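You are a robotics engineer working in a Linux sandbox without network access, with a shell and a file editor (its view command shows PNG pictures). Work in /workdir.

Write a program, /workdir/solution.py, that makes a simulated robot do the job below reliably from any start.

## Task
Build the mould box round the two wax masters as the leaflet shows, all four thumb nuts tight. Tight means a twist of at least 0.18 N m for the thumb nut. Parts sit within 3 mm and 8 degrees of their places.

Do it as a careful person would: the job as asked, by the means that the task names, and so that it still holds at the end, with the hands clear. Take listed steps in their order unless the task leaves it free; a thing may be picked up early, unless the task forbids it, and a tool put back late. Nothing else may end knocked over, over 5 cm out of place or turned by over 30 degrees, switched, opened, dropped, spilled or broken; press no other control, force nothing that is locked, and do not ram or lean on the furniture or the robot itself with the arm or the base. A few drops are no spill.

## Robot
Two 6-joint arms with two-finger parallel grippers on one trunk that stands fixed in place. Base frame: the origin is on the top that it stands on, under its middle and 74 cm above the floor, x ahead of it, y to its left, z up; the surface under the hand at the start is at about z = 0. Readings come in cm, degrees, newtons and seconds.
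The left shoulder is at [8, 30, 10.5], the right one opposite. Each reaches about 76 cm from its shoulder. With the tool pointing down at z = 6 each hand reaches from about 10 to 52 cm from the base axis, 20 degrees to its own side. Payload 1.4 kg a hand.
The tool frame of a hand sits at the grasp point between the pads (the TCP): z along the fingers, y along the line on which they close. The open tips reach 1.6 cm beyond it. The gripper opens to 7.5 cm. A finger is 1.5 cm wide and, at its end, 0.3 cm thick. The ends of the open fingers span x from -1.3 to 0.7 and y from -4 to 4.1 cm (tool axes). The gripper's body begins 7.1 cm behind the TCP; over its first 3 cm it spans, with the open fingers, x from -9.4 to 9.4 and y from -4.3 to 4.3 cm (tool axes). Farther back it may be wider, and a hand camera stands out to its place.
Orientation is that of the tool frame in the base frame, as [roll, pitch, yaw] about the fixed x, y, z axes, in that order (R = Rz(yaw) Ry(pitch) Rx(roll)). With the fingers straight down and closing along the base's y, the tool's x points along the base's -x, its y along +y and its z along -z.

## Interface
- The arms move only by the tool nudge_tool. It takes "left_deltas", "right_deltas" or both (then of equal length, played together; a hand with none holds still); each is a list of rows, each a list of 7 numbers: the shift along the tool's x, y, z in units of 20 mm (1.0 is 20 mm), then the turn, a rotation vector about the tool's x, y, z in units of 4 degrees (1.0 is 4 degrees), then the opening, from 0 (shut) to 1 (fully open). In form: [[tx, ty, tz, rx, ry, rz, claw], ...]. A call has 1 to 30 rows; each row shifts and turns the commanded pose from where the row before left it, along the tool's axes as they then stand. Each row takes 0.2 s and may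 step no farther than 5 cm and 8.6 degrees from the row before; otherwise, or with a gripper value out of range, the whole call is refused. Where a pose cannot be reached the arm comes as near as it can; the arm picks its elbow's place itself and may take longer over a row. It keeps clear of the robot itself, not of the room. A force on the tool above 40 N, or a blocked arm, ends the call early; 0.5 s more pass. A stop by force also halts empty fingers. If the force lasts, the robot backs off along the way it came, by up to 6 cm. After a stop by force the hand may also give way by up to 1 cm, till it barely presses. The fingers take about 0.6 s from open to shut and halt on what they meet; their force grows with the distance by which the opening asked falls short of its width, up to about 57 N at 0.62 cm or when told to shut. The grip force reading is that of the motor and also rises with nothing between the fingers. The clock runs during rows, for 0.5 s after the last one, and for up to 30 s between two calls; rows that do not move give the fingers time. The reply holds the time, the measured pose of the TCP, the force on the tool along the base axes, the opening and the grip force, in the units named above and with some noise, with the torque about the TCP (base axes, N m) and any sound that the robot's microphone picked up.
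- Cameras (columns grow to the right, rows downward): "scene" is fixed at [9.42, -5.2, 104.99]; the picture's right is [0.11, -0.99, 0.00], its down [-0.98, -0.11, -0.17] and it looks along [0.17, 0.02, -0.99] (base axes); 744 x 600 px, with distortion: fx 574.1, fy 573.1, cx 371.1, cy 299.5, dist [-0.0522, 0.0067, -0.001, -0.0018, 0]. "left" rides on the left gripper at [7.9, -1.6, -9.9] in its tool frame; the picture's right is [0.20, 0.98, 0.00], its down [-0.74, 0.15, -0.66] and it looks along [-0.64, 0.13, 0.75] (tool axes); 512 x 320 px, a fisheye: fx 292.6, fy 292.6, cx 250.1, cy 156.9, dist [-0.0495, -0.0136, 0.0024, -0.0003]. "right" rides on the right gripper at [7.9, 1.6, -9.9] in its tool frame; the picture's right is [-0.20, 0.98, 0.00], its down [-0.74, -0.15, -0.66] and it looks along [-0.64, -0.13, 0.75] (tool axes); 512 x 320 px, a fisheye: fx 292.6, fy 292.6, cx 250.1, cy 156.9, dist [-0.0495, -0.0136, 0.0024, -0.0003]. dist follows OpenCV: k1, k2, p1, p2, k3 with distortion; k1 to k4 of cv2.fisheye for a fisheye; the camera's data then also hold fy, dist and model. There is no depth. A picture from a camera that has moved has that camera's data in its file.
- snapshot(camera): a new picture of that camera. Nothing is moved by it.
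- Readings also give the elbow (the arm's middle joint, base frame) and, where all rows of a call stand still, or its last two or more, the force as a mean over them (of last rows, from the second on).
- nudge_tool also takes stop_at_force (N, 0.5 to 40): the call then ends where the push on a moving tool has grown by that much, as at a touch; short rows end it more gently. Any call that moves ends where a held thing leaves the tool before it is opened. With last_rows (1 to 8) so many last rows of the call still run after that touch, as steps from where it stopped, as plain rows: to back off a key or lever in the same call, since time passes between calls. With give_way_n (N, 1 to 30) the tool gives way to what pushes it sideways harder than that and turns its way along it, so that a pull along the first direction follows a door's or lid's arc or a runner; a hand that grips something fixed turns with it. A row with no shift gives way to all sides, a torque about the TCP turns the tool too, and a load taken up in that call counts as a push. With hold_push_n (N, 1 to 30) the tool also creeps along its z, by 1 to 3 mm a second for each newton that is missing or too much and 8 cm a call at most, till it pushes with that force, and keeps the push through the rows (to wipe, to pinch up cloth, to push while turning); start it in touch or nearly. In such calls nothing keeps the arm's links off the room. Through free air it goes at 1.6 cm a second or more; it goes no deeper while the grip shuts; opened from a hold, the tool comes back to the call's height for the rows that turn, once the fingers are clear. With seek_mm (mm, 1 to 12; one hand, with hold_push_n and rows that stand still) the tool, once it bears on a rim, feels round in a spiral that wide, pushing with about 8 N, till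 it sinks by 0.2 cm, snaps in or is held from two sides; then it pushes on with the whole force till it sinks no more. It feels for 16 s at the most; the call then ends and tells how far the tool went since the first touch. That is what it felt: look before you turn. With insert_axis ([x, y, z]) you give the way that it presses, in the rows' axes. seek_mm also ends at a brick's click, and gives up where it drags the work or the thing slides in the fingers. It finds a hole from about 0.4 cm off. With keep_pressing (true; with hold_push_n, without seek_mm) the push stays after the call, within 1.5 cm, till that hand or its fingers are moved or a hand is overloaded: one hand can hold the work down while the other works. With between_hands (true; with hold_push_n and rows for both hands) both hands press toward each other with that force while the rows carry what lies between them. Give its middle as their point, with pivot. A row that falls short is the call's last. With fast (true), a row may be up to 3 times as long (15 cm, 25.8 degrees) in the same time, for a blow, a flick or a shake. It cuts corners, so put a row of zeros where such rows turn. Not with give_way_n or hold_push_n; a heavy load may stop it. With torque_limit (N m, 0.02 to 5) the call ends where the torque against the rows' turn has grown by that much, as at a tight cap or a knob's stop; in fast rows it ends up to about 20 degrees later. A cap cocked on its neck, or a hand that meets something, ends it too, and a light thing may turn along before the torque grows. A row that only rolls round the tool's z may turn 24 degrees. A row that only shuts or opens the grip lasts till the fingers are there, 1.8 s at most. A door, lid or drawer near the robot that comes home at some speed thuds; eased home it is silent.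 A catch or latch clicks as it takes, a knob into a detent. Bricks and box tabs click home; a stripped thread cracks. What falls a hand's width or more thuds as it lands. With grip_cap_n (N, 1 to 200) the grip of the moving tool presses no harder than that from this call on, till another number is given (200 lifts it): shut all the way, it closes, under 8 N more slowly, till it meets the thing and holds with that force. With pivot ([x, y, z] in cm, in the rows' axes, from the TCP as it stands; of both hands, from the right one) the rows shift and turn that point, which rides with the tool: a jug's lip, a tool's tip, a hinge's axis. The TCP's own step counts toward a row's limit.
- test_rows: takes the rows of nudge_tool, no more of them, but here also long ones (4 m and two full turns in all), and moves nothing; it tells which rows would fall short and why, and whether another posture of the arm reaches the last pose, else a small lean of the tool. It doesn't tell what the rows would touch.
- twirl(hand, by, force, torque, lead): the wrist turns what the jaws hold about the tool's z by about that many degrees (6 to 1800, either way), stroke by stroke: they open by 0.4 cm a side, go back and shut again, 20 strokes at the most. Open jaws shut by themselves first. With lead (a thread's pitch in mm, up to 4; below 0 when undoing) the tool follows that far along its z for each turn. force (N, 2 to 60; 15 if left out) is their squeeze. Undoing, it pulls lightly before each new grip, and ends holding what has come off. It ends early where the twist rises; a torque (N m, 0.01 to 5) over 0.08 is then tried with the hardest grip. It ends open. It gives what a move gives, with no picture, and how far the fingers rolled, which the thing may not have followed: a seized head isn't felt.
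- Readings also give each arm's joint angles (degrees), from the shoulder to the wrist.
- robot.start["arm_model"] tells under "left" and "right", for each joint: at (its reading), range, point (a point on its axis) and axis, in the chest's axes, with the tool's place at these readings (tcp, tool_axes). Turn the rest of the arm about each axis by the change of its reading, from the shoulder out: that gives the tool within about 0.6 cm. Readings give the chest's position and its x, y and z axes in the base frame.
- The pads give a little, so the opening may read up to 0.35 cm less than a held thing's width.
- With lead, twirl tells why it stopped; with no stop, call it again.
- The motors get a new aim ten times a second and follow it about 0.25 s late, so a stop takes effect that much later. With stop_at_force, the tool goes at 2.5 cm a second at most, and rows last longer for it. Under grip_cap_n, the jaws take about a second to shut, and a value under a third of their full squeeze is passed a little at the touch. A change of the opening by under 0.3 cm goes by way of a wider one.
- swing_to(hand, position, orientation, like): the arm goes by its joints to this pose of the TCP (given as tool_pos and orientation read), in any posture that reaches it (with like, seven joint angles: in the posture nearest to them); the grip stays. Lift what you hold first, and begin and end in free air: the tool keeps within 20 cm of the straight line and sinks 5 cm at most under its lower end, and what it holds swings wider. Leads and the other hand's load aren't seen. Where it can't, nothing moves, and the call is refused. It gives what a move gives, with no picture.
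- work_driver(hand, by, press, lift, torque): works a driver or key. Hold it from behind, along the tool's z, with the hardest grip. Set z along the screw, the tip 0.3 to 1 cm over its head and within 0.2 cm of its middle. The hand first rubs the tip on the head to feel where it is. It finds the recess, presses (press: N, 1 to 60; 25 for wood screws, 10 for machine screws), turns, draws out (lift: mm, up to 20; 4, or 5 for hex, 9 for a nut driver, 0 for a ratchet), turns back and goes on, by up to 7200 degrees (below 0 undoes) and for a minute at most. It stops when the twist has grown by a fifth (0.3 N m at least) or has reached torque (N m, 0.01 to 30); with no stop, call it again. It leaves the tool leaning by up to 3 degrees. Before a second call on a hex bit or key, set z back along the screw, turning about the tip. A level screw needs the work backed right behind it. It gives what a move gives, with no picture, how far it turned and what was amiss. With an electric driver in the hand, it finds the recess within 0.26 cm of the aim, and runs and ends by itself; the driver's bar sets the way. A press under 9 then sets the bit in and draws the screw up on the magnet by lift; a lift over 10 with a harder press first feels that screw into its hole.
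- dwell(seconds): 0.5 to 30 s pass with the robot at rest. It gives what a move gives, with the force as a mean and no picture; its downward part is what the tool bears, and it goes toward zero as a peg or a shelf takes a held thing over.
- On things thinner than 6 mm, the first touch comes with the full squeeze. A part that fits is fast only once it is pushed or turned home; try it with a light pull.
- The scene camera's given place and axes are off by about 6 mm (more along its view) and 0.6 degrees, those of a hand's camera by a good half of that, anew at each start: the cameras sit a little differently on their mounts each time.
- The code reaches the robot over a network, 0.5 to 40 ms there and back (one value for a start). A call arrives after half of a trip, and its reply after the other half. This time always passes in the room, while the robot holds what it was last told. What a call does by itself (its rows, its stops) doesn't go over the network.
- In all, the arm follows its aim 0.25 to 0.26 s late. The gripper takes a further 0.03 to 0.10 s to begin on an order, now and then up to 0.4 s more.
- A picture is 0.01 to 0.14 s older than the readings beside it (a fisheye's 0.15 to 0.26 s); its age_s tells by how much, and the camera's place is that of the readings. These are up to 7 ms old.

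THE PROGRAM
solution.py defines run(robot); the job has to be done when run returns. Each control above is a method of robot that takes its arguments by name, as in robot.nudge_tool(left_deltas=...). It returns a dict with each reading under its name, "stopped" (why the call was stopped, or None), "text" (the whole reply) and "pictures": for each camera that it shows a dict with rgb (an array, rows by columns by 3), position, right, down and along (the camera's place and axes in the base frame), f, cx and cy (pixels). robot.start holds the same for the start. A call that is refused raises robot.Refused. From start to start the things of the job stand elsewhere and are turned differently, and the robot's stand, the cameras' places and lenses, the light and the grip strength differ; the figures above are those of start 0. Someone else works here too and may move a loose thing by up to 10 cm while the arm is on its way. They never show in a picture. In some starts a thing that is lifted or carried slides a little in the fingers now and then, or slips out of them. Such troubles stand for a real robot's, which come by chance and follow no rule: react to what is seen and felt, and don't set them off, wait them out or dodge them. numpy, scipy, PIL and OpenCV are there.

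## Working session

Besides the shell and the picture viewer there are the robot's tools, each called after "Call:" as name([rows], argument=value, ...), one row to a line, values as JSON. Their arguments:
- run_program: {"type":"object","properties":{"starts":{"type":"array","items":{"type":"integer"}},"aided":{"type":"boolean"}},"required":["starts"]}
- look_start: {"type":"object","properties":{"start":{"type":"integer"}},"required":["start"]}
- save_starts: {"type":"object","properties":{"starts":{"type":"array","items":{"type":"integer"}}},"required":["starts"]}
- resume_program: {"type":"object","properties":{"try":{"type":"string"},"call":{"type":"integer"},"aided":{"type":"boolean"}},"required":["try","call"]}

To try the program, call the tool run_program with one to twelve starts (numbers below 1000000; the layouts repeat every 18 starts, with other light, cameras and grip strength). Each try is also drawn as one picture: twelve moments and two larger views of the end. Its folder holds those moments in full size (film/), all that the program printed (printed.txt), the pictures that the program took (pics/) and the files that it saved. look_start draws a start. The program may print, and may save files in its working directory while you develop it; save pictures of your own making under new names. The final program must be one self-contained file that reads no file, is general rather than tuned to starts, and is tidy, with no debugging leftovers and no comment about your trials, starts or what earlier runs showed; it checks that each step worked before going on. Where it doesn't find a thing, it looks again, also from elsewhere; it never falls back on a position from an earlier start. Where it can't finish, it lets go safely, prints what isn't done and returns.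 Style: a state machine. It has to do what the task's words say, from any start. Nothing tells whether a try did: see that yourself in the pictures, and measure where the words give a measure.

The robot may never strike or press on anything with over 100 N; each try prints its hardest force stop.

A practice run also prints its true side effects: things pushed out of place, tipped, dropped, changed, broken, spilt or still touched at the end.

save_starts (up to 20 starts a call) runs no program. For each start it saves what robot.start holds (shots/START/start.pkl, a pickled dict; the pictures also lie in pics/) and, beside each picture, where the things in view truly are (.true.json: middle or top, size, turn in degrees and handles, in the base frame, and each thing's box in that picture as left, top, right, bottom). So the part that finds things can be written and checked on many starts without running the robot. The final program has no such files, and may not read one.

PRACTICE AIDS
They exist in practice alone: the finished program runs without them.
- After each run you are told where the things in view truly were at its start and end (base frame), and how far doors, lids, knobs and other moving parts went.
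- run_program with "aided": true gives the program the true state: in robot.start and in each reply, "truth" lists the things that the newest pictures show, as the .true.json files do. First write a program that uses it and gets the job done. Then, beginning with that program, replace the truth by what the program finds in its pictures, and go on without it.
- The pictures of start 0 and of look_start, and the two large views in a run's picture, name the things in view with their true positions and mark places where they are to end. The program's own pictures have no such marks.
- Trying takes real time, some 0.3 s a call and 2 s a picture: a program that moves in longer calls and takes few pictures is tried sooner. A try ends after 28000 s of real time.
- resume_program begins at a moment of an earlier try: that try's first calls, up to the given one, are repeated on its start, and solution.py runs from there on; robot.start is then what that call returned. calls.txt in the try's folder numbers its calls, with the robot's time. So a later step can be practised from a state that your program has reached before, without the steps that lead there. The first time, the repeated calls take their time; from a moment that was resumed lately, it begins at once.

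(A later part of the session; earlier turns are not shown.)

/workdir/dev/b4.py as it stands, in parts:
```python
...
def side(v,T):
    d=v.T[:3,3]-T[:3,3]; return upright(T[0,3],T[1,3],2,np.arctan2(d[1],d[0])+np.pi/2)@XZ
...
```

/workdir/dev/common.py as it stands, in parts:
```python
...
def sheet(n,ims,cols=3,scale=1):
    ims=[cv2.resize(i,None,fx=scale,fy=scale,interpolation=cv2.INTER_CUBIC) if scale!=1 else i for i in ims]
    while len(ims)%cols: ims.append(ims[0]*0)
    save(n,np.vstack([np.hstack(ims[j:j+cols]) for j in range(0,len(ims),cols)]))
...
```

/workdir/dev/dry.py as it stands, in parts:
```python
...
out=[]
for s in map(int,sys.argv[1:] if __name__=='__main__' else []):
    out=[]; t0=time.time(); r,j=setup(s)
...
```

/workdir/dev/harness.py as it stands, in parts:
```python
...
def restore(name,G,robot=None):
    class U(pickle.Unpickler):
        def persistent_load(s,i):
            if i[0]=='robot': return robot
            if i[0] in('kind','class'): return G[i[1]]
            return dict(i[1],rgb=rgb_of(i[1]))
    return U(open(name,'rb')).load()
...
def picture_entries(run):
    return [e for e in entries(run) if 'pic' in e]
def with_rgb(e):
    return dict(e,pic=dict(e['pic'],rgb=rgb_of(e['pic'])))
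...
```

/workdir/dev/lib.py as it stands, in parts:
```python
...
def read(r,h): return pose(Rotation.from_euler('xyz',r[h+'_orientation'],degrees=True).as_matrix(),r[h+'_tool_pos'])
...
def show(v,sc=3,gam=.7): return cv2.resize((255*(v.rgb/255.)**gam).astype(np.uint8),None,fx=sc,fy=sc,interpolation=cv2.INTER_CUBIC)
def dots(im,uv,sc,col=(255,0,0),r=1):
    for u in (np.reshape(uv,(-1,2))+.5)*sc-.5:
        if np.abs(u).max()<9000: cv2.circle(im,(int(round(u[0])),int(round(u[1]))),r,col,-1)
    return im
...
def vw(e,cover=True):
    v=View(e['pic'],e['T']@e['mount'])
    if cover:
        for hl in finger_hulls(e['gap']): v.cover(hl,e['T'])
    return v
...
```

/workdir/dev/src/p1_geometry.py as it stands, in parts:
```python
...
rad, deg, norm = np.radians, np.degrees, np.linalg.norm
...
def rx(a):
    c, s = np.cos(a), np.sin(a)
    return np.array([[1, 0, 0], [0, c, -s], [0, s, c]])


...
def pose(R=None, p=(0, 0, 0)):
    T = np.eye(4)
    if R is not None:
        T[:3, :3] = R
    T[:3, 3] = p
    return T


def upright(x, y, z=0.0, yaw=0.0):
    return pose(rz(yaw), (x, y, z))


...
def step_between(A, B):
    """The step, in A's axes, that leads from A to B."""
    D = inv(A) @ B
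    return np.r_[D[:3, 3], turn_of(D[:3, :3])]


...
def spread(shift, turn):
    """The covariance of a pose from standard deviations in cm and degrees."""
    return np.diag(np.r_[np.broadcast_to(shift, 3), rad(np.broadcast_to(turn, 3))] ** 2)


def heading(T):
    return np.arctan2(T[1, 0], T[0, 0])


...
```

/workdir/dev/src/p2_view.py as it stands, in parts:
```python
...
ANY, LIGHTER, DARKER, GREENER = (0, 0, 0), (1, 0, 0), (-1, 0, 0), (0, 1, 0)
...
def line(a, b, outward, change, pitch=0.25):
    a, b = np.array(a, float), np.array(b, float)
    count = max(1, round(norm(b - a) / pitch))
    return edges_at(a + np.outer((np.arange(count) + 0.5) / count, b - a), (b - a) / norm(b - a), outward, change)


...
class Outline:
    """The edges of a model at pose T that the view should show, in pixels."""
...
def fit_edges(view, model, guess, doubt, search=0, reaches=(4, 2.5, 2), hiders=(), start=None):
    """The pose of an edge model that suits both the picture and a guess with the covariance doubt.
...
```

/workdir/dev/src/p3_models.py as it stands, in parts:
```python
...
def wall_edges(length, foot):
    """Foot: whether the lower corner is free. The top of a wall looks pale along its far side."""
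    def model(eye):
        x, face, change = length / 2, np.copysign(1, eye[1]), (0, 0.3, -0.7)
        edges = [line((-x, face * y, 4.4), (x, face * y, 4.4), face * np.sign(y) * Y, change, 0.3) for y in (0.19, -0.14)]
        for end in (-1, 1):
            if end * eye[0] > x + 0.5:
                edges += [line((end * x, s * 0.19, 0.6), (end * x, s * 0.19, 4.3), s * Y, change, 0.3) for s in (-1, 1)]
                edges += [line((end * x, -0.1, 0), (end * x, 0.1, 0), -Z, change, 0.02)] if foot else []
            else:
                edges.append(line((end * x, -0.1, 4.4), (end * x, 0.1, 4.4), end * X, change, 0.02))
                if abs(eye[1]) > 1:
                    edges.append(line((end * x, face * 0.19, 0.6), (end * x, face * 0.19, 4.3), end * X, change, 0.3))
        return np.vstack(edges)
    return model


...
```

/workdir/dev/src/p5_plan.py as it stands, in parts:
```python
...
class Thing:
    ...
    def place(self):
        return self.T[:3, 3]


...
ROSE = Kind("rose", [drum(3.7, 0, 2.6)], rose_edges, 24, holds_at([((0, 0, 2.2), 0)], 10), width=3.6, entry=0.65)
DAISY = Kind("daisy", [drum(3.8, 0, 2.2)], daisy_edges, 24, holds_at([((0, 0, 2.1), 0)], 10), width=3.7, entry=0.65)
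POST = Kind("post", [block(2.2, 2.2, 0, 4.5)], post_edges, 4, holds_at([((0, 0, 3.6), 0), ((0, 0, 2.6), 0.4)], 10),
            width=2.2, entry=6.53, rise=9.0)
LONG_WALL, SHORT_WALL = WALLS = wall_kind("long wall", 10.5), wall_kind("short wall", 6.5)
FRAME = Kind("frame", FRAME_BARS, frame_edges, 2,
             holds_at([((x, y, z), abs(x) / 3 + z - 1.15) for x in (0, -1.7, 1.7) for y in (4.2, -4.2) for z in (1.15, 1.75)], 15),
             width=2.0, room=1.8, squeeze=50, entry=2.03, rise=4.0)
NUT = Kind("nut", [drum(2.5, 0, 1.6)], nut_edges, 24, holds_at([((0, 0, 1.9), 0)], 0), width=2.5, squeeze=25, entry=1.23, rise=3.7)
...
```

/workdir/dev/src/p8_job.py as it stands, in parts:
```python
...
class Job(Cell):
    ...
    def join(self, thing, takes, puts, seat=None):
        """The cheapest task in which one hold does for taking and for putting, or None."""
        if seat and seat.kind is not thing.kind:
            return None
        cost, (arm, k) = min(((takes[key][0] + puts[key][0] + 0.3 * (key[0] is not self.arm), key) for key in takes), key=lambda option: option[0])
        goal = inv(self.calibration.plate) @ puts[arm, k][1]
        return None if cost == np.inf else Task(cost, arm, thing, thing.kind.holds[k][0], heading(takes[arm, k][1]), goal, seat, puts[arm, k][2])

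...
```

```bash
cd /workdir/runs; sed -n 91,194p 023_start3/trace.txt | cut -c1-130; echo; awk '/task daisy/{f=1} /task post/{f=0} f' 023_start15/trace.txt | cut -c1-130; grep -B6 -A3 SLID 023_start15/trace.txt | cut -c1-130;  grep -B5 -A22 SLID 023_start7/trace.txt | cut -c1-130
```

```text
153 task post [36.28 43.43 -0.  ] left cost 1.9 tilt 10 [4.  6.  1.6] sweep 0 seat
153 == approach 249
157 locate 0.84 share 1.00 level 0.22 z 0.19 [-0.02 -0.08  0.11]
157 == grip 256
161 locate 0.67 share 1.00 level 0.22 z 0.22 [0.03 0.06 0.03]
162 gap 2.15 off [-0.1  -0.04 -0.08]
162 == lift 262
164   in hand 0.21 share 0.58 [-0.    0.01 -0.  ] [ 0.09 -0.47  0.04] gap 2.11
164   in hand 0.32 share 0.67 [ 0.78 -0.09  1.32] [ 0.57  5.68 -0.16] gap 2.11
164 == carry 265
166 sight 0.00 share 0.00 [0. 0. 0.]
166 sight 0.72 share 0.13 [ 0.01 -0.    0.02]
166   in hand 0.32 share 0.58 [-0.03  0.01 -0.08] [-0.19  0.36  0.07] gap 2.11
166   in hand 0.43 share 0.67 [ 0.74 -0.08  1.36] [ 0.59  5.88 -0.09] gap 2.11
166 == slip_on 268
168 sight 0.82 share 0.25 [-0.01 -0.02  0.01]
168   in hand 0.22 share 0.57 [-0.    0.   -0.02] [ 0.06 -0.14  0.01] gap 2.11
168   in hand 0.43 share 0.67 [ 0.5  -0.05  1.35] [ 0.26  2.69 -0.05] gap 2.11
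173    at [ 0.03 -0.04  7.  ] lean 0.1 [0.2, -0.5, -0.1] gap 2.11
176    at [-0.01 -0.06  6.35] lean 0.2 [-0.5, 1.3, -1.3] gap 2.11
177    at [-0.04 -0.08  5.94] lean 0.2 [0.6, -0.5, 0.3] gap 2.11
178    at [ 0.09 -0.05  2.22] lean 1.7 [-0.3, 1.1, 13.6] gap 2.11
179 RETRY
181 sight 0.80 share 0.14 [ 0.02 -0.02  0.01]
181   in hand 0.31 share 0.58 [ 0.09  0.02 -0.01] [-0.2   1.05  0.06] gap 2.11
181   in hand 0.43 share 0.66 [ 0.95 -0.05  1.32] [ 0.33  9.47 -0.01] gap 2.11
187    at [ 0.03 -0.04  7.01] lean 0.1 [-0.1, 0.0, 0.2] gap 2.11
190    at [0.01 0.06 6.3 ] lean 0.2 [0.3, -1.1, -0.2] gap 2.11
191    at [0.02 0.05 5.81] lean 0.2 [0.2, -0.1, 0.8] gap 2.11
192    at [0.05 0.03 2.19] lean 1.7 [-0.4, 0.0, 15.4] gap 2.11
193 RETRY
195 sight 0.83 share 0.22 [0.01 0.01 0.01]
195   in hand 0.30 share 0.57 [ 0.08  0.03 -0.04] [-0.3   1.32  0.09] gap 2.11
195   in hand 0.42 share 0.66 [ 0.84 -0.01  1.37] [0.07 8.48 0.06] gap 2.11
201    at [-0.06 -0.01  7.02] lean 0.3 [1.0, -1.0, -0.5] gap 2.11
204    at [-0.09  0.01  6.43] lean 0.3 [0.7, 0.4, -0.4] gap 2.11
205    at [-0.06  0.01  5.87] lean 0.3 [0.8, -0.4, 0.5] gap 2.11
206    at [-0.   -0.03  2.2 ] lean 2.2 [0.5, 0.2, 13.8] gap 2.11
207 RETRY
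209 sight 0.82 share 0.26 [-0.01 -0.02  0.01]
209   in hand 0.29 share 0.58 [ 0.06  0.03 -0.03] [-0.19  0.81  0.11] gap 2.11
209   in hand 0.44 share 0.67 [ 0.89 -0.01  1.37] [-0.03  9.26  0.08] gap 2.11
214    at [ 0.14 -0.02  7.01] lean 0.1 [0.8, -0.1, -0.2] gap 2.11
217    at [0.14 0.02 6.16] lean 0.3 [-0.8, -0.1, -0.8] gap 2.11
218    at [0.2  0.01 5.78] lean 0.3 [0.7, -0.4, -0.7] gap 2.11
219    at [0.12 0.02 2.2 ] lean 1.7 [-1.8, 0.7, 15.0] gap 2.11
220 RETRY
222 sight 0.78 share 0.19 [ 0.01 -0.    0.  ]
222   in hand 0.28 share 0.58 [ 0.07  0.03 -0.01] [-0.19  0.86  0.1 ] gap 2.11
222   in hand 0.45 share 0.66 [0.58 0.02 1.36] [-0.3   4.58  0.06] gap 2.11
228    at [ 0.01 -0.22  7.15] lean 0.3 [-0.3, 0.0, -1.4] gap 2.11
231    at [ 0.03 -0.15  6.35] lean 0.1 [0.8, 0.0, 0.1] gap 2.11
232    at [ 0.01 -0.18  5.7 ] lean 0.1 [1.7, -0.2, 0.8] gap 2.11
233    at [ 0.05 -0.08  2.17] lean 1.7 [0.2, -0.1, 14.9] gap 2.11
234 RETRY
236 sight 0.81 share 0.23 [-0.01  0.02  0.01]
236   in hand 0.30 share 0.57 [ 0.09  0.03 -0.02] [-0.24  1.11  0.08] gap 2.11
236   in hand 0.44 share 0.66 [ 0.88 -0.02  1.35] [0.1  8.91 0.03] gap 2.11
242    at [0.03 0.12 7.17] lean 0.3 [-1.0, 0.7, -1.1] gap 2.11
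245    at [0.06 0.19 6.22] lean 0.2 [1.5, -0.5, 0.6] gap 2.11
246    at [0.06 0.15 5.84] lean 0.2 [0.1, -1.3, 0.0] gap 2.11
247    at [0.08 0.1  2.16] lean 1.8 [-0.3, -0.2, 14.9] gap 2.11
248 RETRY
250 sight 0.80 share 0.26 [0.01 0.   0.01]
250   in hand 0.34 share 0.56 [-0.1   0.05 -0.34] [-0.3   1.49  0.15] gap 2.11
250   in hand 0.45 share 0.66 [ 0.93 -0.03  1.32] [0.17 9.31 0.03] gap 2.11
250 SLID
256    at [-0.42 -0.05  6.96] lean 0.1 [-0.3, -0.4, -0.2] gap 2.11
259    at [-0.43 -0.06  6.27] lean 0.2 [-0.2, 0.0, -0.7] gap 2.11
260    at [-0.42 -0.04  5.68] lean 0.2 [-0.6, -0.6, 0.8] gap 2.11
261    at [ 0.04 -0.09  0.74] lean 1.1 [-1.5, 0.8, 8.6] gap 2.11
262 RETRY
264 sight 0.92 share 0.17 [-0.  0. -0.]
264   in hand 0.49 share 0.67 [-0.    0.04 -0.02] [-0.32 -0.04  0.06] gap 2.11
264   in hand 0.63 share 0.69 [ 0.92 -0.1   0.12] [ 0.65  6.01 -0.47] gap 2.11
264 SLID
270    at [0.42 0.02 7.21] lean 0.8 [0.3, -0.6, -0.8] gap 2.11
273    at [ 0.21 -0.03  6.79] lean 0.1 [0.0, -1.1, 3.5] gap 2.11
274    at [ 0.21 -0.03  6.73] lean 0.4 [-0.5, 0.2, 6.3] gap 2.11
275 RETRY
275 TROUBLE the post does not go on
275 == recover 376
277 == carry 377
279 sight 0.62 share 0.06 [ 0.   -0.01 -0.  ]
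279   in hand 0.70 share 0.70 [-0.42  0.09  0.23] [-0.54 -3.57  0.46] gap 2.11
279   in hand 0.72 share 0.73 [-0.46  0.12  0.36] [-0.59 -2.93  0.5 ] gap 2.11
279 == slip_on 378
281 sight 0.86 share 0.19 [-0.02 -0.04  0.02]
281   in hand 0.70 share 0.69 [-0.41  0.08  0.18] [-0.61 -3.94  0.47] gap 2.11
281   in hand 0.69 share 0.73 [-0.44  0.09  0.22] [-0.63 -3.86  0.47] gap 2.11
287    at [0.02 0.03 7.07] lean 0.0 [-1.2, 0.4, -0.6] gap 2.11
290    at [-0.05  0.08  6.26] lean 0.2 [0.4, 0.0, -0.1] gap 2.11
291    at [-0.08  0.05  5.79] lean 0.3 [0.3, 0.4, -0.3] gap 2.11
292    at [-0.16 -0.02  0.31] lean 0.3 [-1.9, 0.9, 10.0] gap 2.11
293 RETRY
295 sight 0.90 share 0.19 [-0.01 -0.02 -0.  ]
295   in hand 0.72 share 0.70 [-0.47  0.09  0.25] [-0.59 -4.36  0.39] gap 2.11
295   in hand 0.71 share 0.74 [-0.52  0.11  0.37] [-0.6  -3.74  0.35] gap 2.11
299    at [-0.04  0.01  7.07] lean 0.1 [0.4, -0.2, -1.5] gap 2.11
302    at [-0.07  0.04  6.21] lean 0.2 [0.0, -0.3, -0.1] gap 2.11
303    at [-0.02  0.01  5.77] lean 0.1 [0.1, -0.1, -0.1] gap 2.11
304    at [-0.11  0.09  0.29] lean 0.2 [-2.1, -0.2, 4.7] gap 2.11
304 == release 405
307 PLACED post 0.96 share 0.62 [-0.03  0.03  0.01] lean 0.3

93 task daisy [28.61 14.8  -0.02] left cost 2.9 tilt 10 [ 0.  -2.6  1.6] sweep 0 seat
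93 == approach 177
97 locate 0.91 share 1.00 level 0.15 z -0.16 [ 0.11 -0.08 -0.17]
97 == grip 188
101 locate 0.83 share 1.00 level 0.15 z -0.07 [0.05 0.06 0.09]
103 gap 3.68 off [-0.01  0.08 -0.12]
103 == lift 195
105   in hand 0.86 share 0.72 [ 0.06  0.03 -0.03] [-0.18  0.5   0.03] gap 3.68
105   in hand 0.86 share 0.72 [ 0.08  0.03 -0.05] [-0.2   0.46  0.04] gap 3.68
105 == carry 198
107 sight 0.93 share 0.47 [ 0.05  0.01 -0.02]
107   in hand 0.84 share 0.72 [ 0.04  0.03 -0.04] [-0.16 -0.19  0.03] gap 3.68
107   in hand 0.84 share 0.72 [ 0.07  0.02 -0.09] [-0.2  -0.32  0.04] gap 3.68
107 == slip_on 200
109 sight 0.83 share 0.47 [-0.   -0.07 -0.02]
109   in hand 0.89 share 0.72 [-0.05  0.04  0.07] [-0.09 -0.09  0.02] gap 3.68
109   in hand 0.89 share 0.72 [-0.09  0.05  0.13] [-0.11 -0.13  0.03] gap 3.68
115    at [ 0.04 -0.07  1.17] lean 0.2 [0.5, 0.0, -0.7] gap 3.68
118    at [-0.04  0.05  0.47] lean 0.0 [-0.1, 0.4, -0.8] gap 3.68
119    at [-0.02  0.04  0.39] lean 0.1 [0.5, -2.7, 3.5] gap 3.68
120 RETRY
122 sight 0.87 share 0.38 [-0.04 -0.03  0.  ]
122   in hand 0.90 share 0.72 [-0.05  0.04  0.08] [ 0.01 -0.19 -0.01] gap 3.68
122   in hand 0.90 share 0.72 [-0.09  0.04  0.13] [ 0.01 -0.21 -0.01] gap 3.68
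128    at [0.03 0.07 1.08] lean 0.2 [0.0, 0.9, -0.2] gap 3.68
131    at [0.02 0.06 0.43] lean 0.2 [0.9, 0.7, 1.4] gap 3.68
132    at [-0.    0.07  0.37] lean 0.4 [0.9, -0.7, 4.3] gap 3.68
133 RETRY
135 sight 0.80 share 0.47 [-0.02  0.03  0.03]
135   in hand 0.87 share 0.72 [-0.06  0.04  0.08] [-0.13 -0.23  0.02] gap 3.68
135   in hand 0.87 share 0.72 [-0.09  0.04  0.13] [-0.05 -0.21  0.  ] gap 3.68
141    at [-0.09 -0.    1.24] lean 0.1 [-0.8, 0.6, -0.8] gap 3.68
144    at [-0.11  0.07  0.39] lean 0.0 [-1.7, 1.7, 0.8] gap 3.68
145    at [-0.11  0.08  0.38] lean 0.0 [0.6, -2.5, 6.3] gap 3.68
146 RETRY
148 sight 0.85 share 0.46 [0.01 0.   0.  ]
148   in hand 0.88 share 0.72 [-0.03  0.02  0.05] [ 0.1  -0.18 -0.02] gap 3.68
148   in hand 0.88 share 0.72 [-0.06  0.03  0.08] [ 0.08 -0.17 -0.02] gap 3.68
154    at [ 0.17 -0.1   0.92] lean 0.1 [-0.1, -1.3, 0.0] gap 3.68
157    at [ 0.   -0.11  0.37] lean 0.2 [-0.4, 0.7, 0.4] gap 3.68
158    at [ 0.09 -0.2   0.11] lean 0.2 [1.5, 0.7, 0.0] gap 3.68
159    at [ 0.08 -0.21 -0.14] lean 0.3 [0.2, 0.5, 2.6] gap 3.68
159 == release 245
162 PLACED daisy 0.91 share 1.00 [-0.05 -0.09  0.  ] lean 0.2
162 == choose 248
214 == grip 324
217 locate 0.74 share 1.00 level 0.15 z -0.01 [-0.02 -0.05 -0.04]
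220 gap 2.16 off [ 0.09  0.01 -0.09]
220 == lift 332
222   in hand 0.38 share 0.62 [-0.19 -0.01 -0.08] [ 0.03 -0.91  0.03] gap 2.16
222   in hand 0.56 share 0.61 [-0.26 -0.01 -0.31] [ 0.12 -0.41 -0.19] gap 2.16
222 SLID
222 == carry 335
224 sight 0.90 share 0.21 [ 0.04  0.02 -0.  ]
224   in hand 0.78 share 0.61 [-0.   -0.01 -0.04] [-0.05 -0.3   0.17] gap 2.16
275 locate 0.60 share 0.80 level 0.21 z 0.69 [ 0.11  0.62 -0.08]
278 gap 0.34 off [-0.04  0.    0.03]
278 == lift 430
280   in hand 0.65 share 0.30 [-0.48  0.02 -0.08] [ 0.06 -1.62  0.37] gap 0.34
280   in hand 0.99 share 0.28 [-0.76 -0.01 -0.49] [ 0.19 -2.09  0.02] gap 0.34
280 SLID
280 == carry 432
283 sight 0.79 share 0.33 [ 0.04  0.01 -0.01]
283   in hand 0.98 share 0.20 [0.02 0.   0.01] [-0.05  0.15  0.03] gap 0.34
283   in hand 0.98 share 0.20 [0.04 0.01 0.  ] [-0.08  0.31  0.06] gap 0.34
283 == tilt_in 441
293    corner [-0.25 -0.04  4.02]
298    at [-0.04  0.16  3.28] lean 0.4 [0.7, 0.0, -0.8] gap 0.34
299    at [-0.    0.07  0.14] lean 0.4 [0.2, -1.3, 7.1] gap 0.34
299 == release 457
302 PLACED long wall 0.99 share 0.36 [-0.01 -0.    0.  ] lean 0.2
302 == choose 460
302 task short wall [ 25.33 -40.71   0.81] right cost 2.5 tilt 10 [ 0.  -6.   1.6] sweep 0 seat
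302 == approach 460
306 locate 0.61 share 0.90 level 0.17 z 0.65 [ 0.63  1.44 -0.16]
306 TROUBLE the short wall lies otherwise than planned
306 == recover 469
308 == choose 471
308 task short wall [ 29.5  -41.51   0.82] right cost 2.6 tilt 10 [ 0.  -6.   1.6] sweep 0 seat
308 == approach 471
312 locate 0.63 share 0.88 level 0.18 z 0.63 [ 0.51  1.52 -0.19]
312 TROUBLE the short wall lies otherwise than planned
312 == recover 475
```

```bash
cd /workdir/dev; cat common.py; cat > f1.py <<'EOF'
from common import *
from lib import *
import harness,sys
K={k.name:k for k in (ROSE,DAISY,POST,LONG_WALL,SHORT_WALL,FRAME,NUT)}
def pics(run,ns,sc=1.6,over=True):
    E={e['n']:e for e in harness.picture_entries(run)}; ims=[]
    for n in ns:
        n=min(E,key=lambda k:abs(k-n)); e=harness.with_rgb(E[n]); v=vw(e); im=show(v,sc)
        if over and e['held']:
            k=K[e['held'][0]]; o=Outline(v,k.held_edges or k.edges,e['T']@e['held'][1]); dots(im,o.uv,sc,(255,0,255),1)
        cv2.putText(im,'%d %s'%(n,e['state']),(5,20),0,.7,(255,0,0),2); ims.append(im)
    return ims
if __name__=='__main__':
    sheet(pics(sys.argv[1],map(int,sys.argv[2:])),2)
EOF
python3 f1.py 023_start3 161 164 168 279 399 403 412 418
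```

```text
import pickle, json, numpy as np, cv2
from PIL import Image
def load(s):
    d=pickle.load(open(f'/workdir/shots/{s}/start.pkl','rb'))
    return d
def truth(s,c='scene'):
    return json.load(open(f'/workdir/shots/{s}/pics/000_{c}.true.json'))['things']
def save(n,im): Image.fromarray(im).save('/workdir/v/'+n+'.png')
def sheet(n,ims,cols=3,scale=1):
    ims=[cv2.resize(i,None,fx=scale,fy=scale,interpolation=cv2.INTER_CUBIC) if scale!=1 else i for i in ims]
    while len(ims)%cols: ims.append(ims[0]*0)
    save(n,np.vstack([np.hstack(ims[j:j+cols]) for j in range(0,len(ims),cols)]))
def log(run):
    import glob
    return pickle.load(open(glob.glob(f'/workdir/runs/{run}*/log.pkl')[0],'rb'))
import os
if os.path.exists('/workdir/v/a.png'): os.remove('/workdir/v/a.png')Traceback (most recent call last):
  File "/workdir/dev/f1.py", line 14, in <module>
    sheet(pics(sys.argv[1],map(int,sys.argv[2:])),2)
    ~~~~~^^^^^^^^^^^^^^^^^^^^^^^^^^^^^^^^^^^^^^^^^^^
  File "/workdir/dev/common.py", line 10, in sheet
    ims=[cv2.resize(i,None,fx=scale,fy=scale,interpolation=cv2.INTER_CUBIC) if scale!=1 else i for i in ims]
                                                                                                        ^^^
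TypeError: 'int' object is not iterable
```

View /workdir/v/a.png

```text
The path /workdir/v/a.png does not exist. Please provide a valid path.
```

```bash
cd /workdir/dev; sed -i "s/sheet(pics(sys.argv\[1\],map(int,sys.argv\[2:\])),2)/sheet('a',pics(sys.argv[1],map(int,sys.argv[2:])),2)/" f1.py; python3 f1.py 023_start3 161 164 168 279 399 403 412 418
```

```text
(no output)
```

View /workdir/v/a.png

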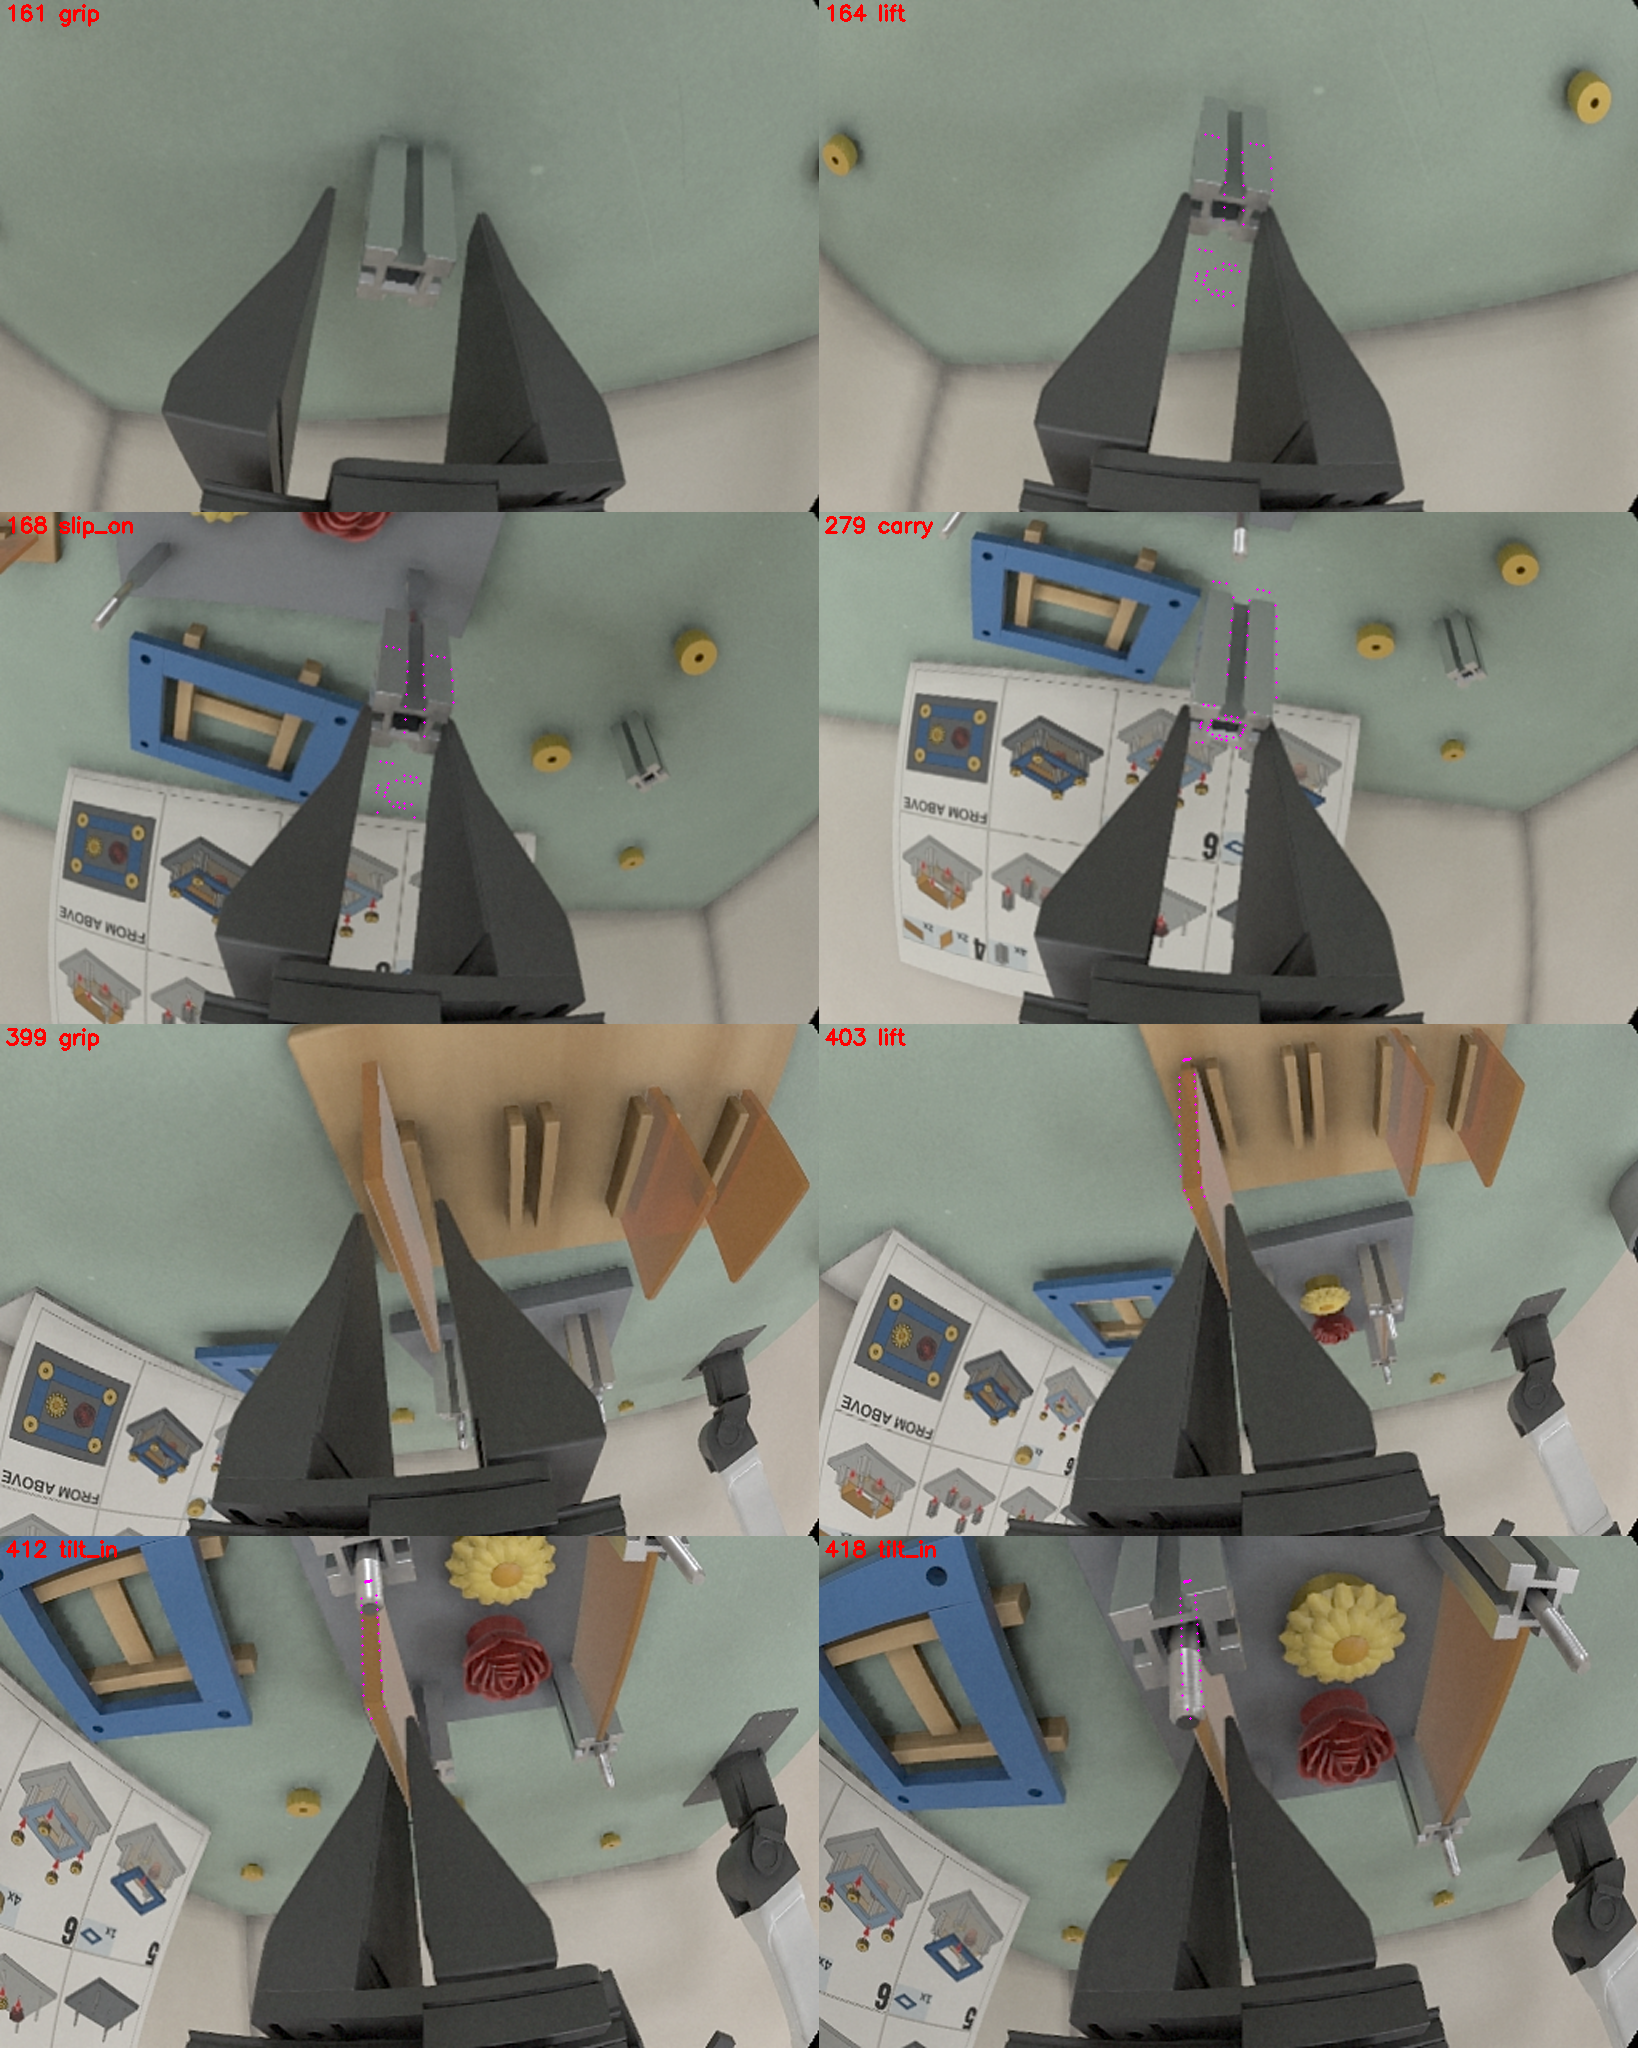

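```bash
cd /workdir/dev; cat > f2.py <<'EOF'
from f1 import *
def ent(run,n):
    E={e['n']:e for e in harness.picture_entries(run)}; return harness.with_rgb(E[min(E,key=lambda k:abs(k-n))])
ims=[]
for run,n in (('023_start3',372),('023_start3',377),('023_start3',399),('023_start3',403),('023_start3',405),('023_start3',418),('023_start7',275),('023_start7',280),('023_start7',306),('023_start7',312)):
    e=ent(run,n); v=vw(e); sc=3; im=show(v,sc)
    if e['held']:
        k=K[e['held'][0]]; dots(im,Outline(v,k.held_edges,e['T']@e['held'][1]).uv,sc,(255,0,255),1)
    else:
        for nm,T in e['things']:
            if nm in K and 'wall' in nm: dots(im,Outline(v,K[nm].edges,T).uv,sc,(0,0,255),1)
    im=im[:780,560:940].copy(); cv2.putText(im,'%d'%n,(5,20),0,.7,(255,0,0),2); ims.append(im)
sheet('a',ims,5)
EOF
python3 f2.py; sed -n '/task long/,/task frame/p' ../runs/023_start7/trace.txt | grep "locate\|task\|TROU" | cut -c1-120
```

```text
244 task long wall [ 33.72 -42.34   0.75] right cost 2.2 tilt 10 [-4.   0.   1.6] sweep 0 seat
247 locate 0.69 share 0.73 level 0.20 z 0.77 [-0.03  0.37  0.02]
249 locate 0.95 share 0.73 level 0.19 z 0.80 [0.1  0.   0.03]
269 task long wall [ 37.9  -43.18   0.75] right cost 2.3 tilt 10 [4.  0.  1.6] sweep 0 seat
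273 locate 0.69 share 0.69 level 0.21 z 0.77 [0.26 0.23 0.01]
275 locate 0.60 share 0.80 level 0.21 z 0.69 [ 0.11  0.62 -0.08]
302 task short wall [ 25.33 -40.71   0.81] right cost 2.5 tilt 10 [ 0.  -6.   1.6] sweep 0 seat
306 locate 0.61 share 0.90 level 0.17 z 0.65 [ 0.63  1.44 -0.16]
306 TROUBLE the short wall lies otherwise than planned
308 task short wall [ 29.5  -41.51   0.82] right cost 2.6 tilt 10 [ 0.  -6.   1.6] sweep 0 seat
312 locate 0.63 share 0.88 level 0.18 z 0.63 [ 0.51  1.52 -0.19]
312 TROUBLE the short wall lies otherwise than planned
314 task short wall [ 30.01 -39.99   0.63] right cost 2.8 tilt 10 [ 0.  -6.   1.6] sweep 0 seat
317 locate 0.80 share 1.00 level 0.17 z 0.76 [-0.18 -1.04  0.13]
322 locate 0.86 share 1.00 level 0.18 z 0.97 [-0.1  -0.19  0.21]
348 task short wall [ 25.96 -39.27   0.65] right cost 2.9 tilt 10 [0.  6.  1.6] sweep 0 seat
351 locate 0.79 share 1.00 level 0.16 z 0.81 [-0.23 -1.06  0.16]
354 locate 0.86 share 1.00 level 0.17 z 0.99 [-0.08 -0.13  0.18]
379 task frame [ 43.55 -12.21   1.14] right cost 2.4 tilt 10 [0.  0.  6.1] sweep 0 seat
```

View /workdir/v/a.png

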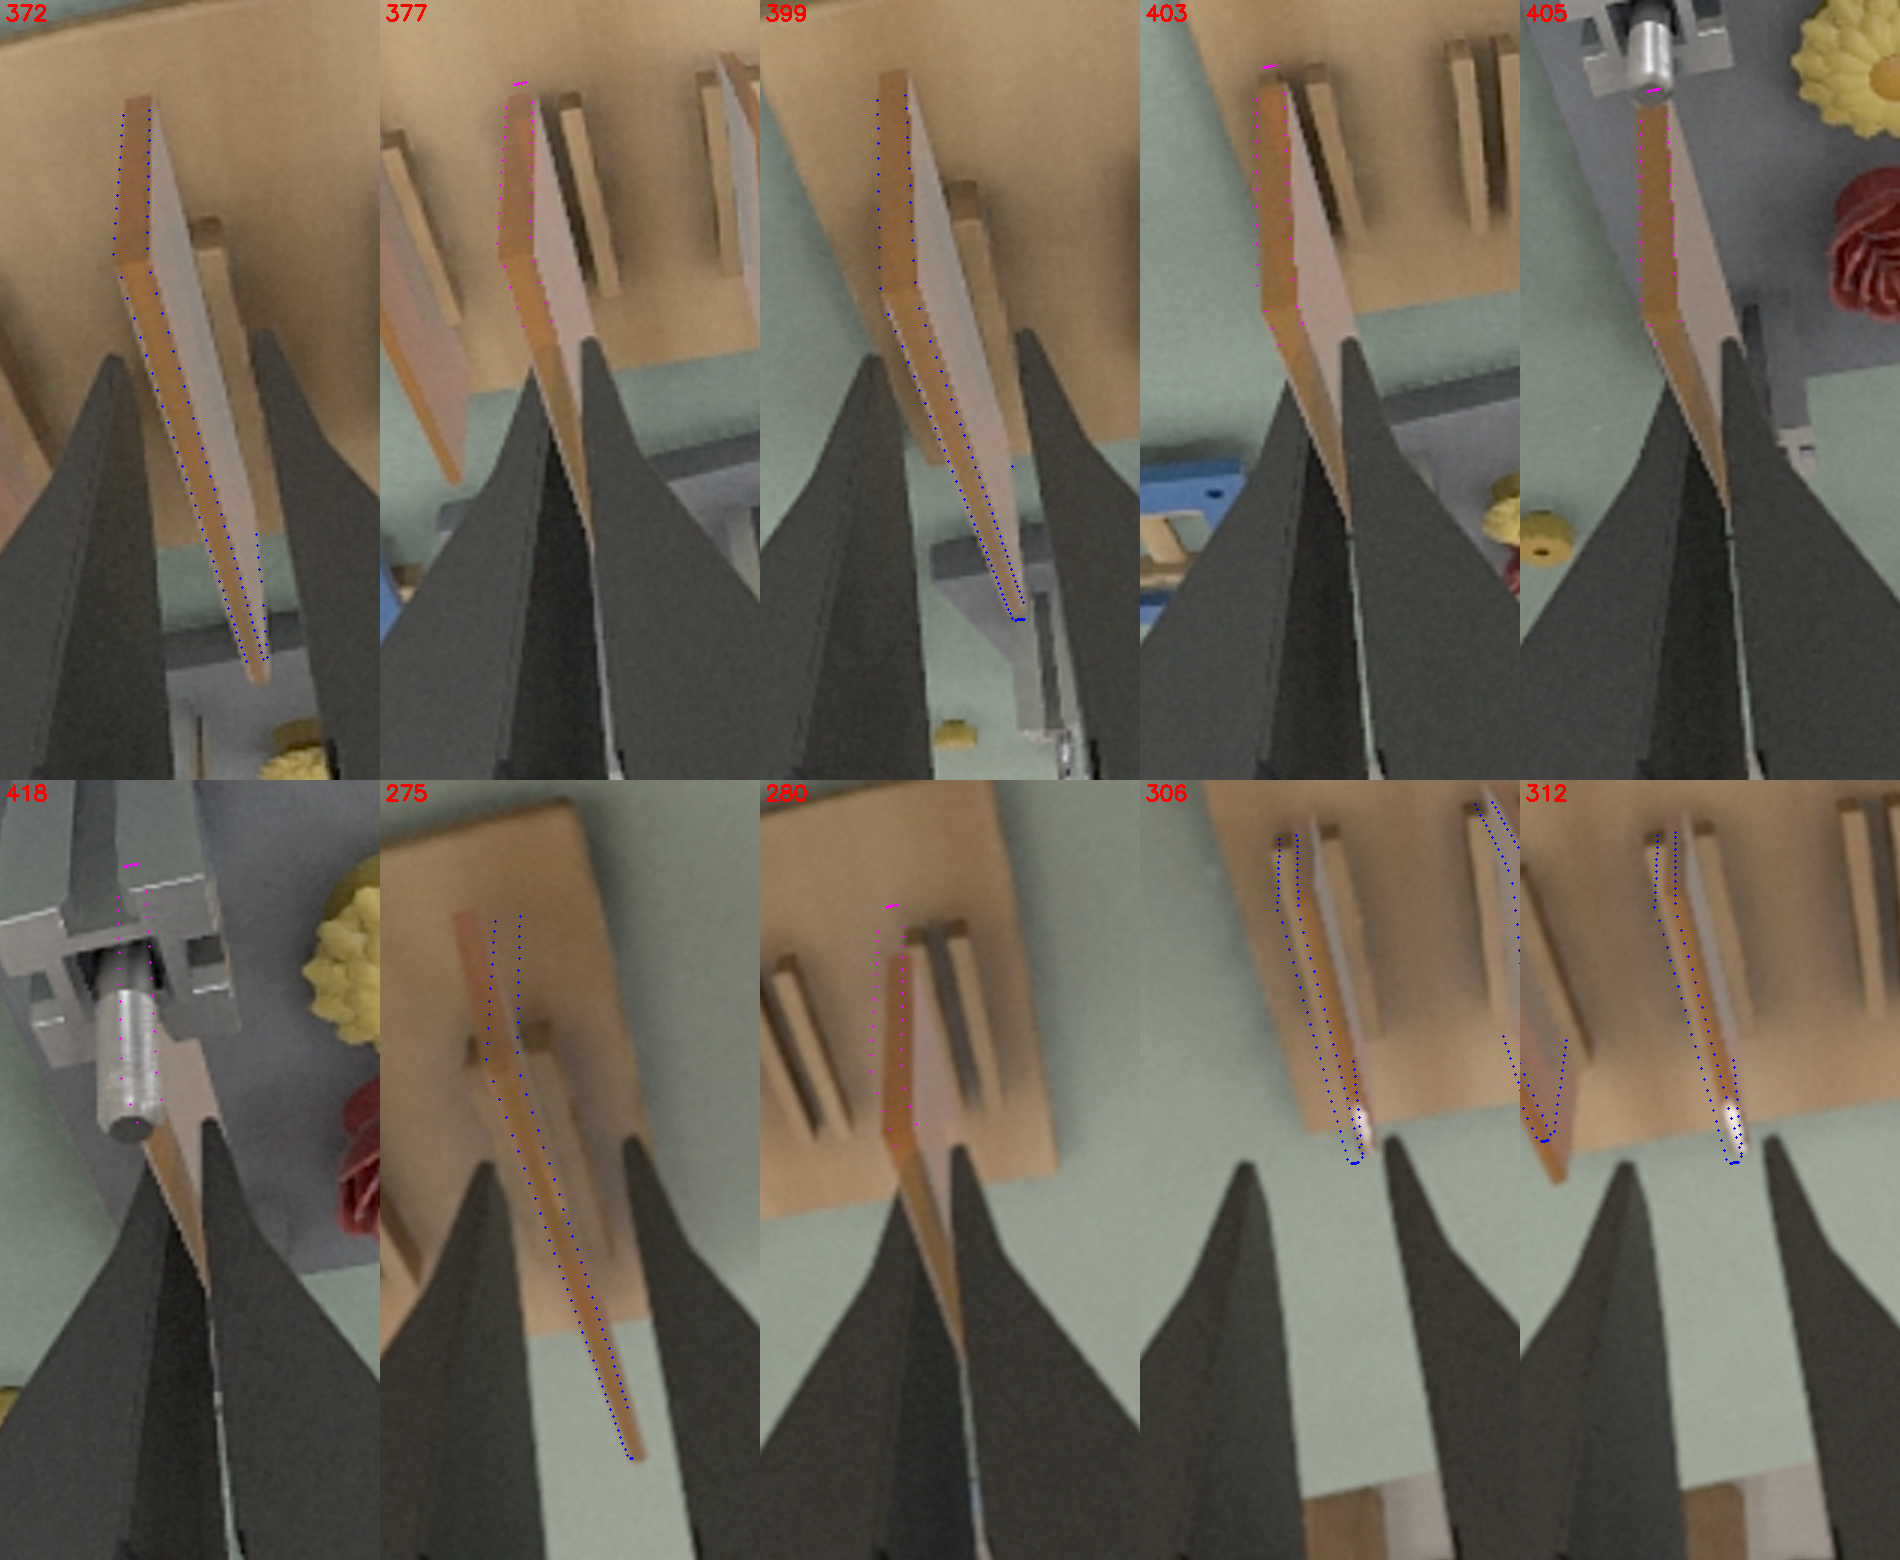

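```bash
cd /workdir/dev; python3 - <<'EOF'
p='src/p3_models.py'; s=open(p).read()
s=s.replace('''    """Foot: whether the lower corner is free. The top of a wall looks pale along its far side."""''','''    """Foot: whether the lower edge is free. The top of a wall looks pale along its far side."""''')
s=s.replace('''        for end in (-1, 1):
            if end * eye[0] > x + 0.5:''','''        edges += [line((-x, face * 0.19, 0), (x, face * 0.19, 0), -Z, ANY, 0.4)] if foot and abs(eye[1]) > 1 else []
        for end in (-1, 1):
            if end * eye[0] > x + 0.5:''')
open(p,'w').write(s)
EOF
cat > f3.py <<'EOF'
from f1 import *
import glob
def ck(run,n):
    f=[f for f in sorted(glob.glob('/workdir/runs/%s/ck/*'%run)) if int(os.path.basename(f)[:4])<n][-1]
    import lib; return harness.restore(f,vars(lib))
ims=[]
for run in ('023_start0','023_start3','023_start7','023_start15'):
    for e in harness.picture_entries(run):
        if e['n']>440 : break
        if e['state'] in('approach','grip'):
            j=ck(run,e['n']); t=j.task.thing
            if t.kind not in WALLS: continue
            v=vw(harness.with_rgb(e)); o=[]
            g=upright(*t.place[:2],.8,heading(t.T))
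            for ln in (0,-9,9):
                f=fit_edges(v,t.kind.edges,g@pose(rx(rad(ln))),spread([.5,.5,.17],[2.5,.3,3]),20 if e['state']=='approach' else 9,(5,3,2,2))
                d=step_between(g,f.T); o.append('%.2f %s %.1f'%(f.agreement,d[:3],deg(d[3])))
            print(run[4:],e['n'],e['state'][0],' | '.join(o))
EOF
python3 f3.py
```

```text
start0 226 a 0.94 [0.04 0.29 0.04] -0.5 | 0.89 [ 0.13  0.25 -0.01] -1.0 | 0.82 [-0.22  0.41 -0.01] 1.1
start0 230 g 0.96 [-0.07 -0.04  0.05] -0.2 | 0.57 [-0.01  0.33 -0.03] -6.1 | 0.89 [-0.09 -0.03  0.03] 0.1
start0 257 a 0.73 [-0.13  0.24  0.01] -0.5 | 0.49 [ 0.42 -0.01 -0.02] -3.7 | 0.70 [-0.2   0.29 -0.04] 0.1
start0 261 g 0.95 [ 0.22 -0.01  0.1 ] -0.4 | 0.95 [ 0.24 -0.03  0.09] -0.6 | 0.51 [-0.09 -0.35 -0.  ] 6.4
start0 286 a 0.84 [-0.03  0.08  0.02] -0.9 | 0.77 [-0.02 -0.37  0.05] -7.5 | 0.64 [-0.17  0.75  0.19] 7.7
start0 289 g 0.87 [-0.03 -0.    0.13] -0.4 | 0.35 [-0.07  0.3  -0.03] -6.5 | 0.76 [-0.04  0.03  0.02] 0.2
start0 312 a 0.83 [ 0.05  0.25 -0.02] -0.4 | 0.72 [ 0.02 -0.22  0.04] -7.3 | 0.63 [-0.1   0.76  0.15] 6.1
start0 316 g 0.87 [-0.08 -0.03  0.09] -0.5 | 0.34 [ 0.16  0.25 -0.03] -6.9 | 0.87 [-0.14 -0.    0.13] -0.2
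start3 368 a 0.96 [-0.06  0.07 -0.01] 0.2 | 0.84 [ 0.02 -0.1  -0.04] -1.9 | 0.94 [-0.12  0.12  0.03] 0.8
start3 372 g 0.94 [-0.09  0.04  0.02] 0.1 | 0.65 [ 0.03  0.39 -0.04] -6.0 | 0.94 [-0.12  0.05 -0.  ] 0.4
start3 397 a 0.92 [0.12 0.1  0.04] -0.7 | 0.91 [0.16 0.05 0.02] -1.3 | 0.82 [-0.26  0.25 -0.02] 1.3
start3 399 g 0.94 [-0.1  -0.01  0.05] -0.2 | 0.63 [-0.03  0.39 -0.04] -6.4 | 0.94 [-0.2   0.03  0.08] 0.1
start7 247 a 0.68 [ 0.26  0.15 -0.01] 0.8 | 0.59 [ 0.66 -0.17 -0.02] -3.5 | 0.69 [0.   0.27 0.01] 2.3
start7 249 g 0.95 [ 0.07 -0.13  0.  ] -0.6 | 0.93 [ 0.12 -0.17 -0.  ] -1.1 | 0.96 [ 0.02 -0.09  0.  ] -0.1
start7 273 a 0.63 [ 0.16 -0.18 -0.01] 0.4 | 0.62 [ 0.09 -0.79  0.07] -7.4 | 0.83 [-0.28  0.44  0.09] 9.3
start7 275 g 0.59 [ 0.88  0.07 -0.13] 0.8 | 0.61 [ 0.85 -0.61  0.06] -7.7 | 0.18 [0.03 0.09 0.02] 8.9
start7 306 a 0.67 [ 1.54 -0.3  -0.14] 0.6 | 0.60 [ 1.59 -0.88 -0.06] -6.9 | 0.65 [0.24 0.27 0.03] 8.7
start7 312 a 0.70 [ 1.6  -0.2  -0.15] 0.4 | 0.62 [ 1.64 -0.78 -0.08] -7.2 | 0.59 [0.29 0.42 0.06] 9.1
start7 317 a 0.81 [-1.02 -0.08 -0.07] -0.6 | 0.72 [ 0.15 -0.58  0.09] -8.2 | 0.64 [-1.07  0.72  0.04] 9.8
start7 322 g 0.86 [-0.18  0.04  0.15] -0.2 | 0.43 [ 0.01  0.35 -0.05] -7.6 | 0.75 [-0.16  0.07 -0.01] 0.6
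start7 351 a 0.80 [-1.02 -0.05 -0.06] -0.9 | 0.72 [ 0.1  -0.51  0.07] -7.7 | 0.64 [-1.09  0.63  0.05] 7.9
start7 354 g 0.86 [-0.07  0.02  0.14] -0.5 | 0.51 [-0.04  0.39 -0.05] -7.0 | 0.75 [-0.09  0.05 -0.  ] 0.4
start15 267 a 0.87 [-0.03 -0.51  0.06] -0.4 | 0.82 [-0.02 -0.74  0.06] -3.3 | 0.87 [-0.11 -0.46  0.13] 0.2
start15 270 g 0.86 [-0.01  0.03  0.04] 0.4 | 0.33 [-0.    0.2  -0.02] -4.9 | 0.83 [-0.14  0.08  0.02] 1.1
start15 292 a 0.79 [ 0.43 -0.26  0.06] -1.0 | 0.85 [ 0.44 -0.28  0.04] -1.3 | 0.61 [0.37 0.53 0.16] 9.2
start15 297 g 0.82 [-0.01 -0.04  0.1 ] -0.2 | 0.26 [ 0.06  0.3  -0.02] -4.6 | 0.68 [-0.11  0.03 -0.03] 0.9
start15 320 a 0.85 [ 0.08 -0.56  0.06] -1.0 | 0.84 [ 0.11 -0.62  0.03] -1.7 | 0.84 [ 0.04 -0.52  0.08] -0.5
start15 323 g 0.90 [0.12 0.03 0.14] -0.5 | 0.90 [ 0.23 -0.01  0.09] -1.0 | 0.71 [-0.04  0.1  -0.07] 0.7
start15 351 a 0.90 [ 0.12 -0.12  0.07] 0.3 | 0.68 [ 0.4  -0.61  0.12] -6.0 | 0.86 [-0.18  0.06  0.01] 2.9
start15 355 g 0.72 [0.44 0.1  0.18] -0.0 | 0.71 [0.46 0.07 0.17] -0.5 | 0.56 [-0.47  0.31 -0.07] 3.5
```

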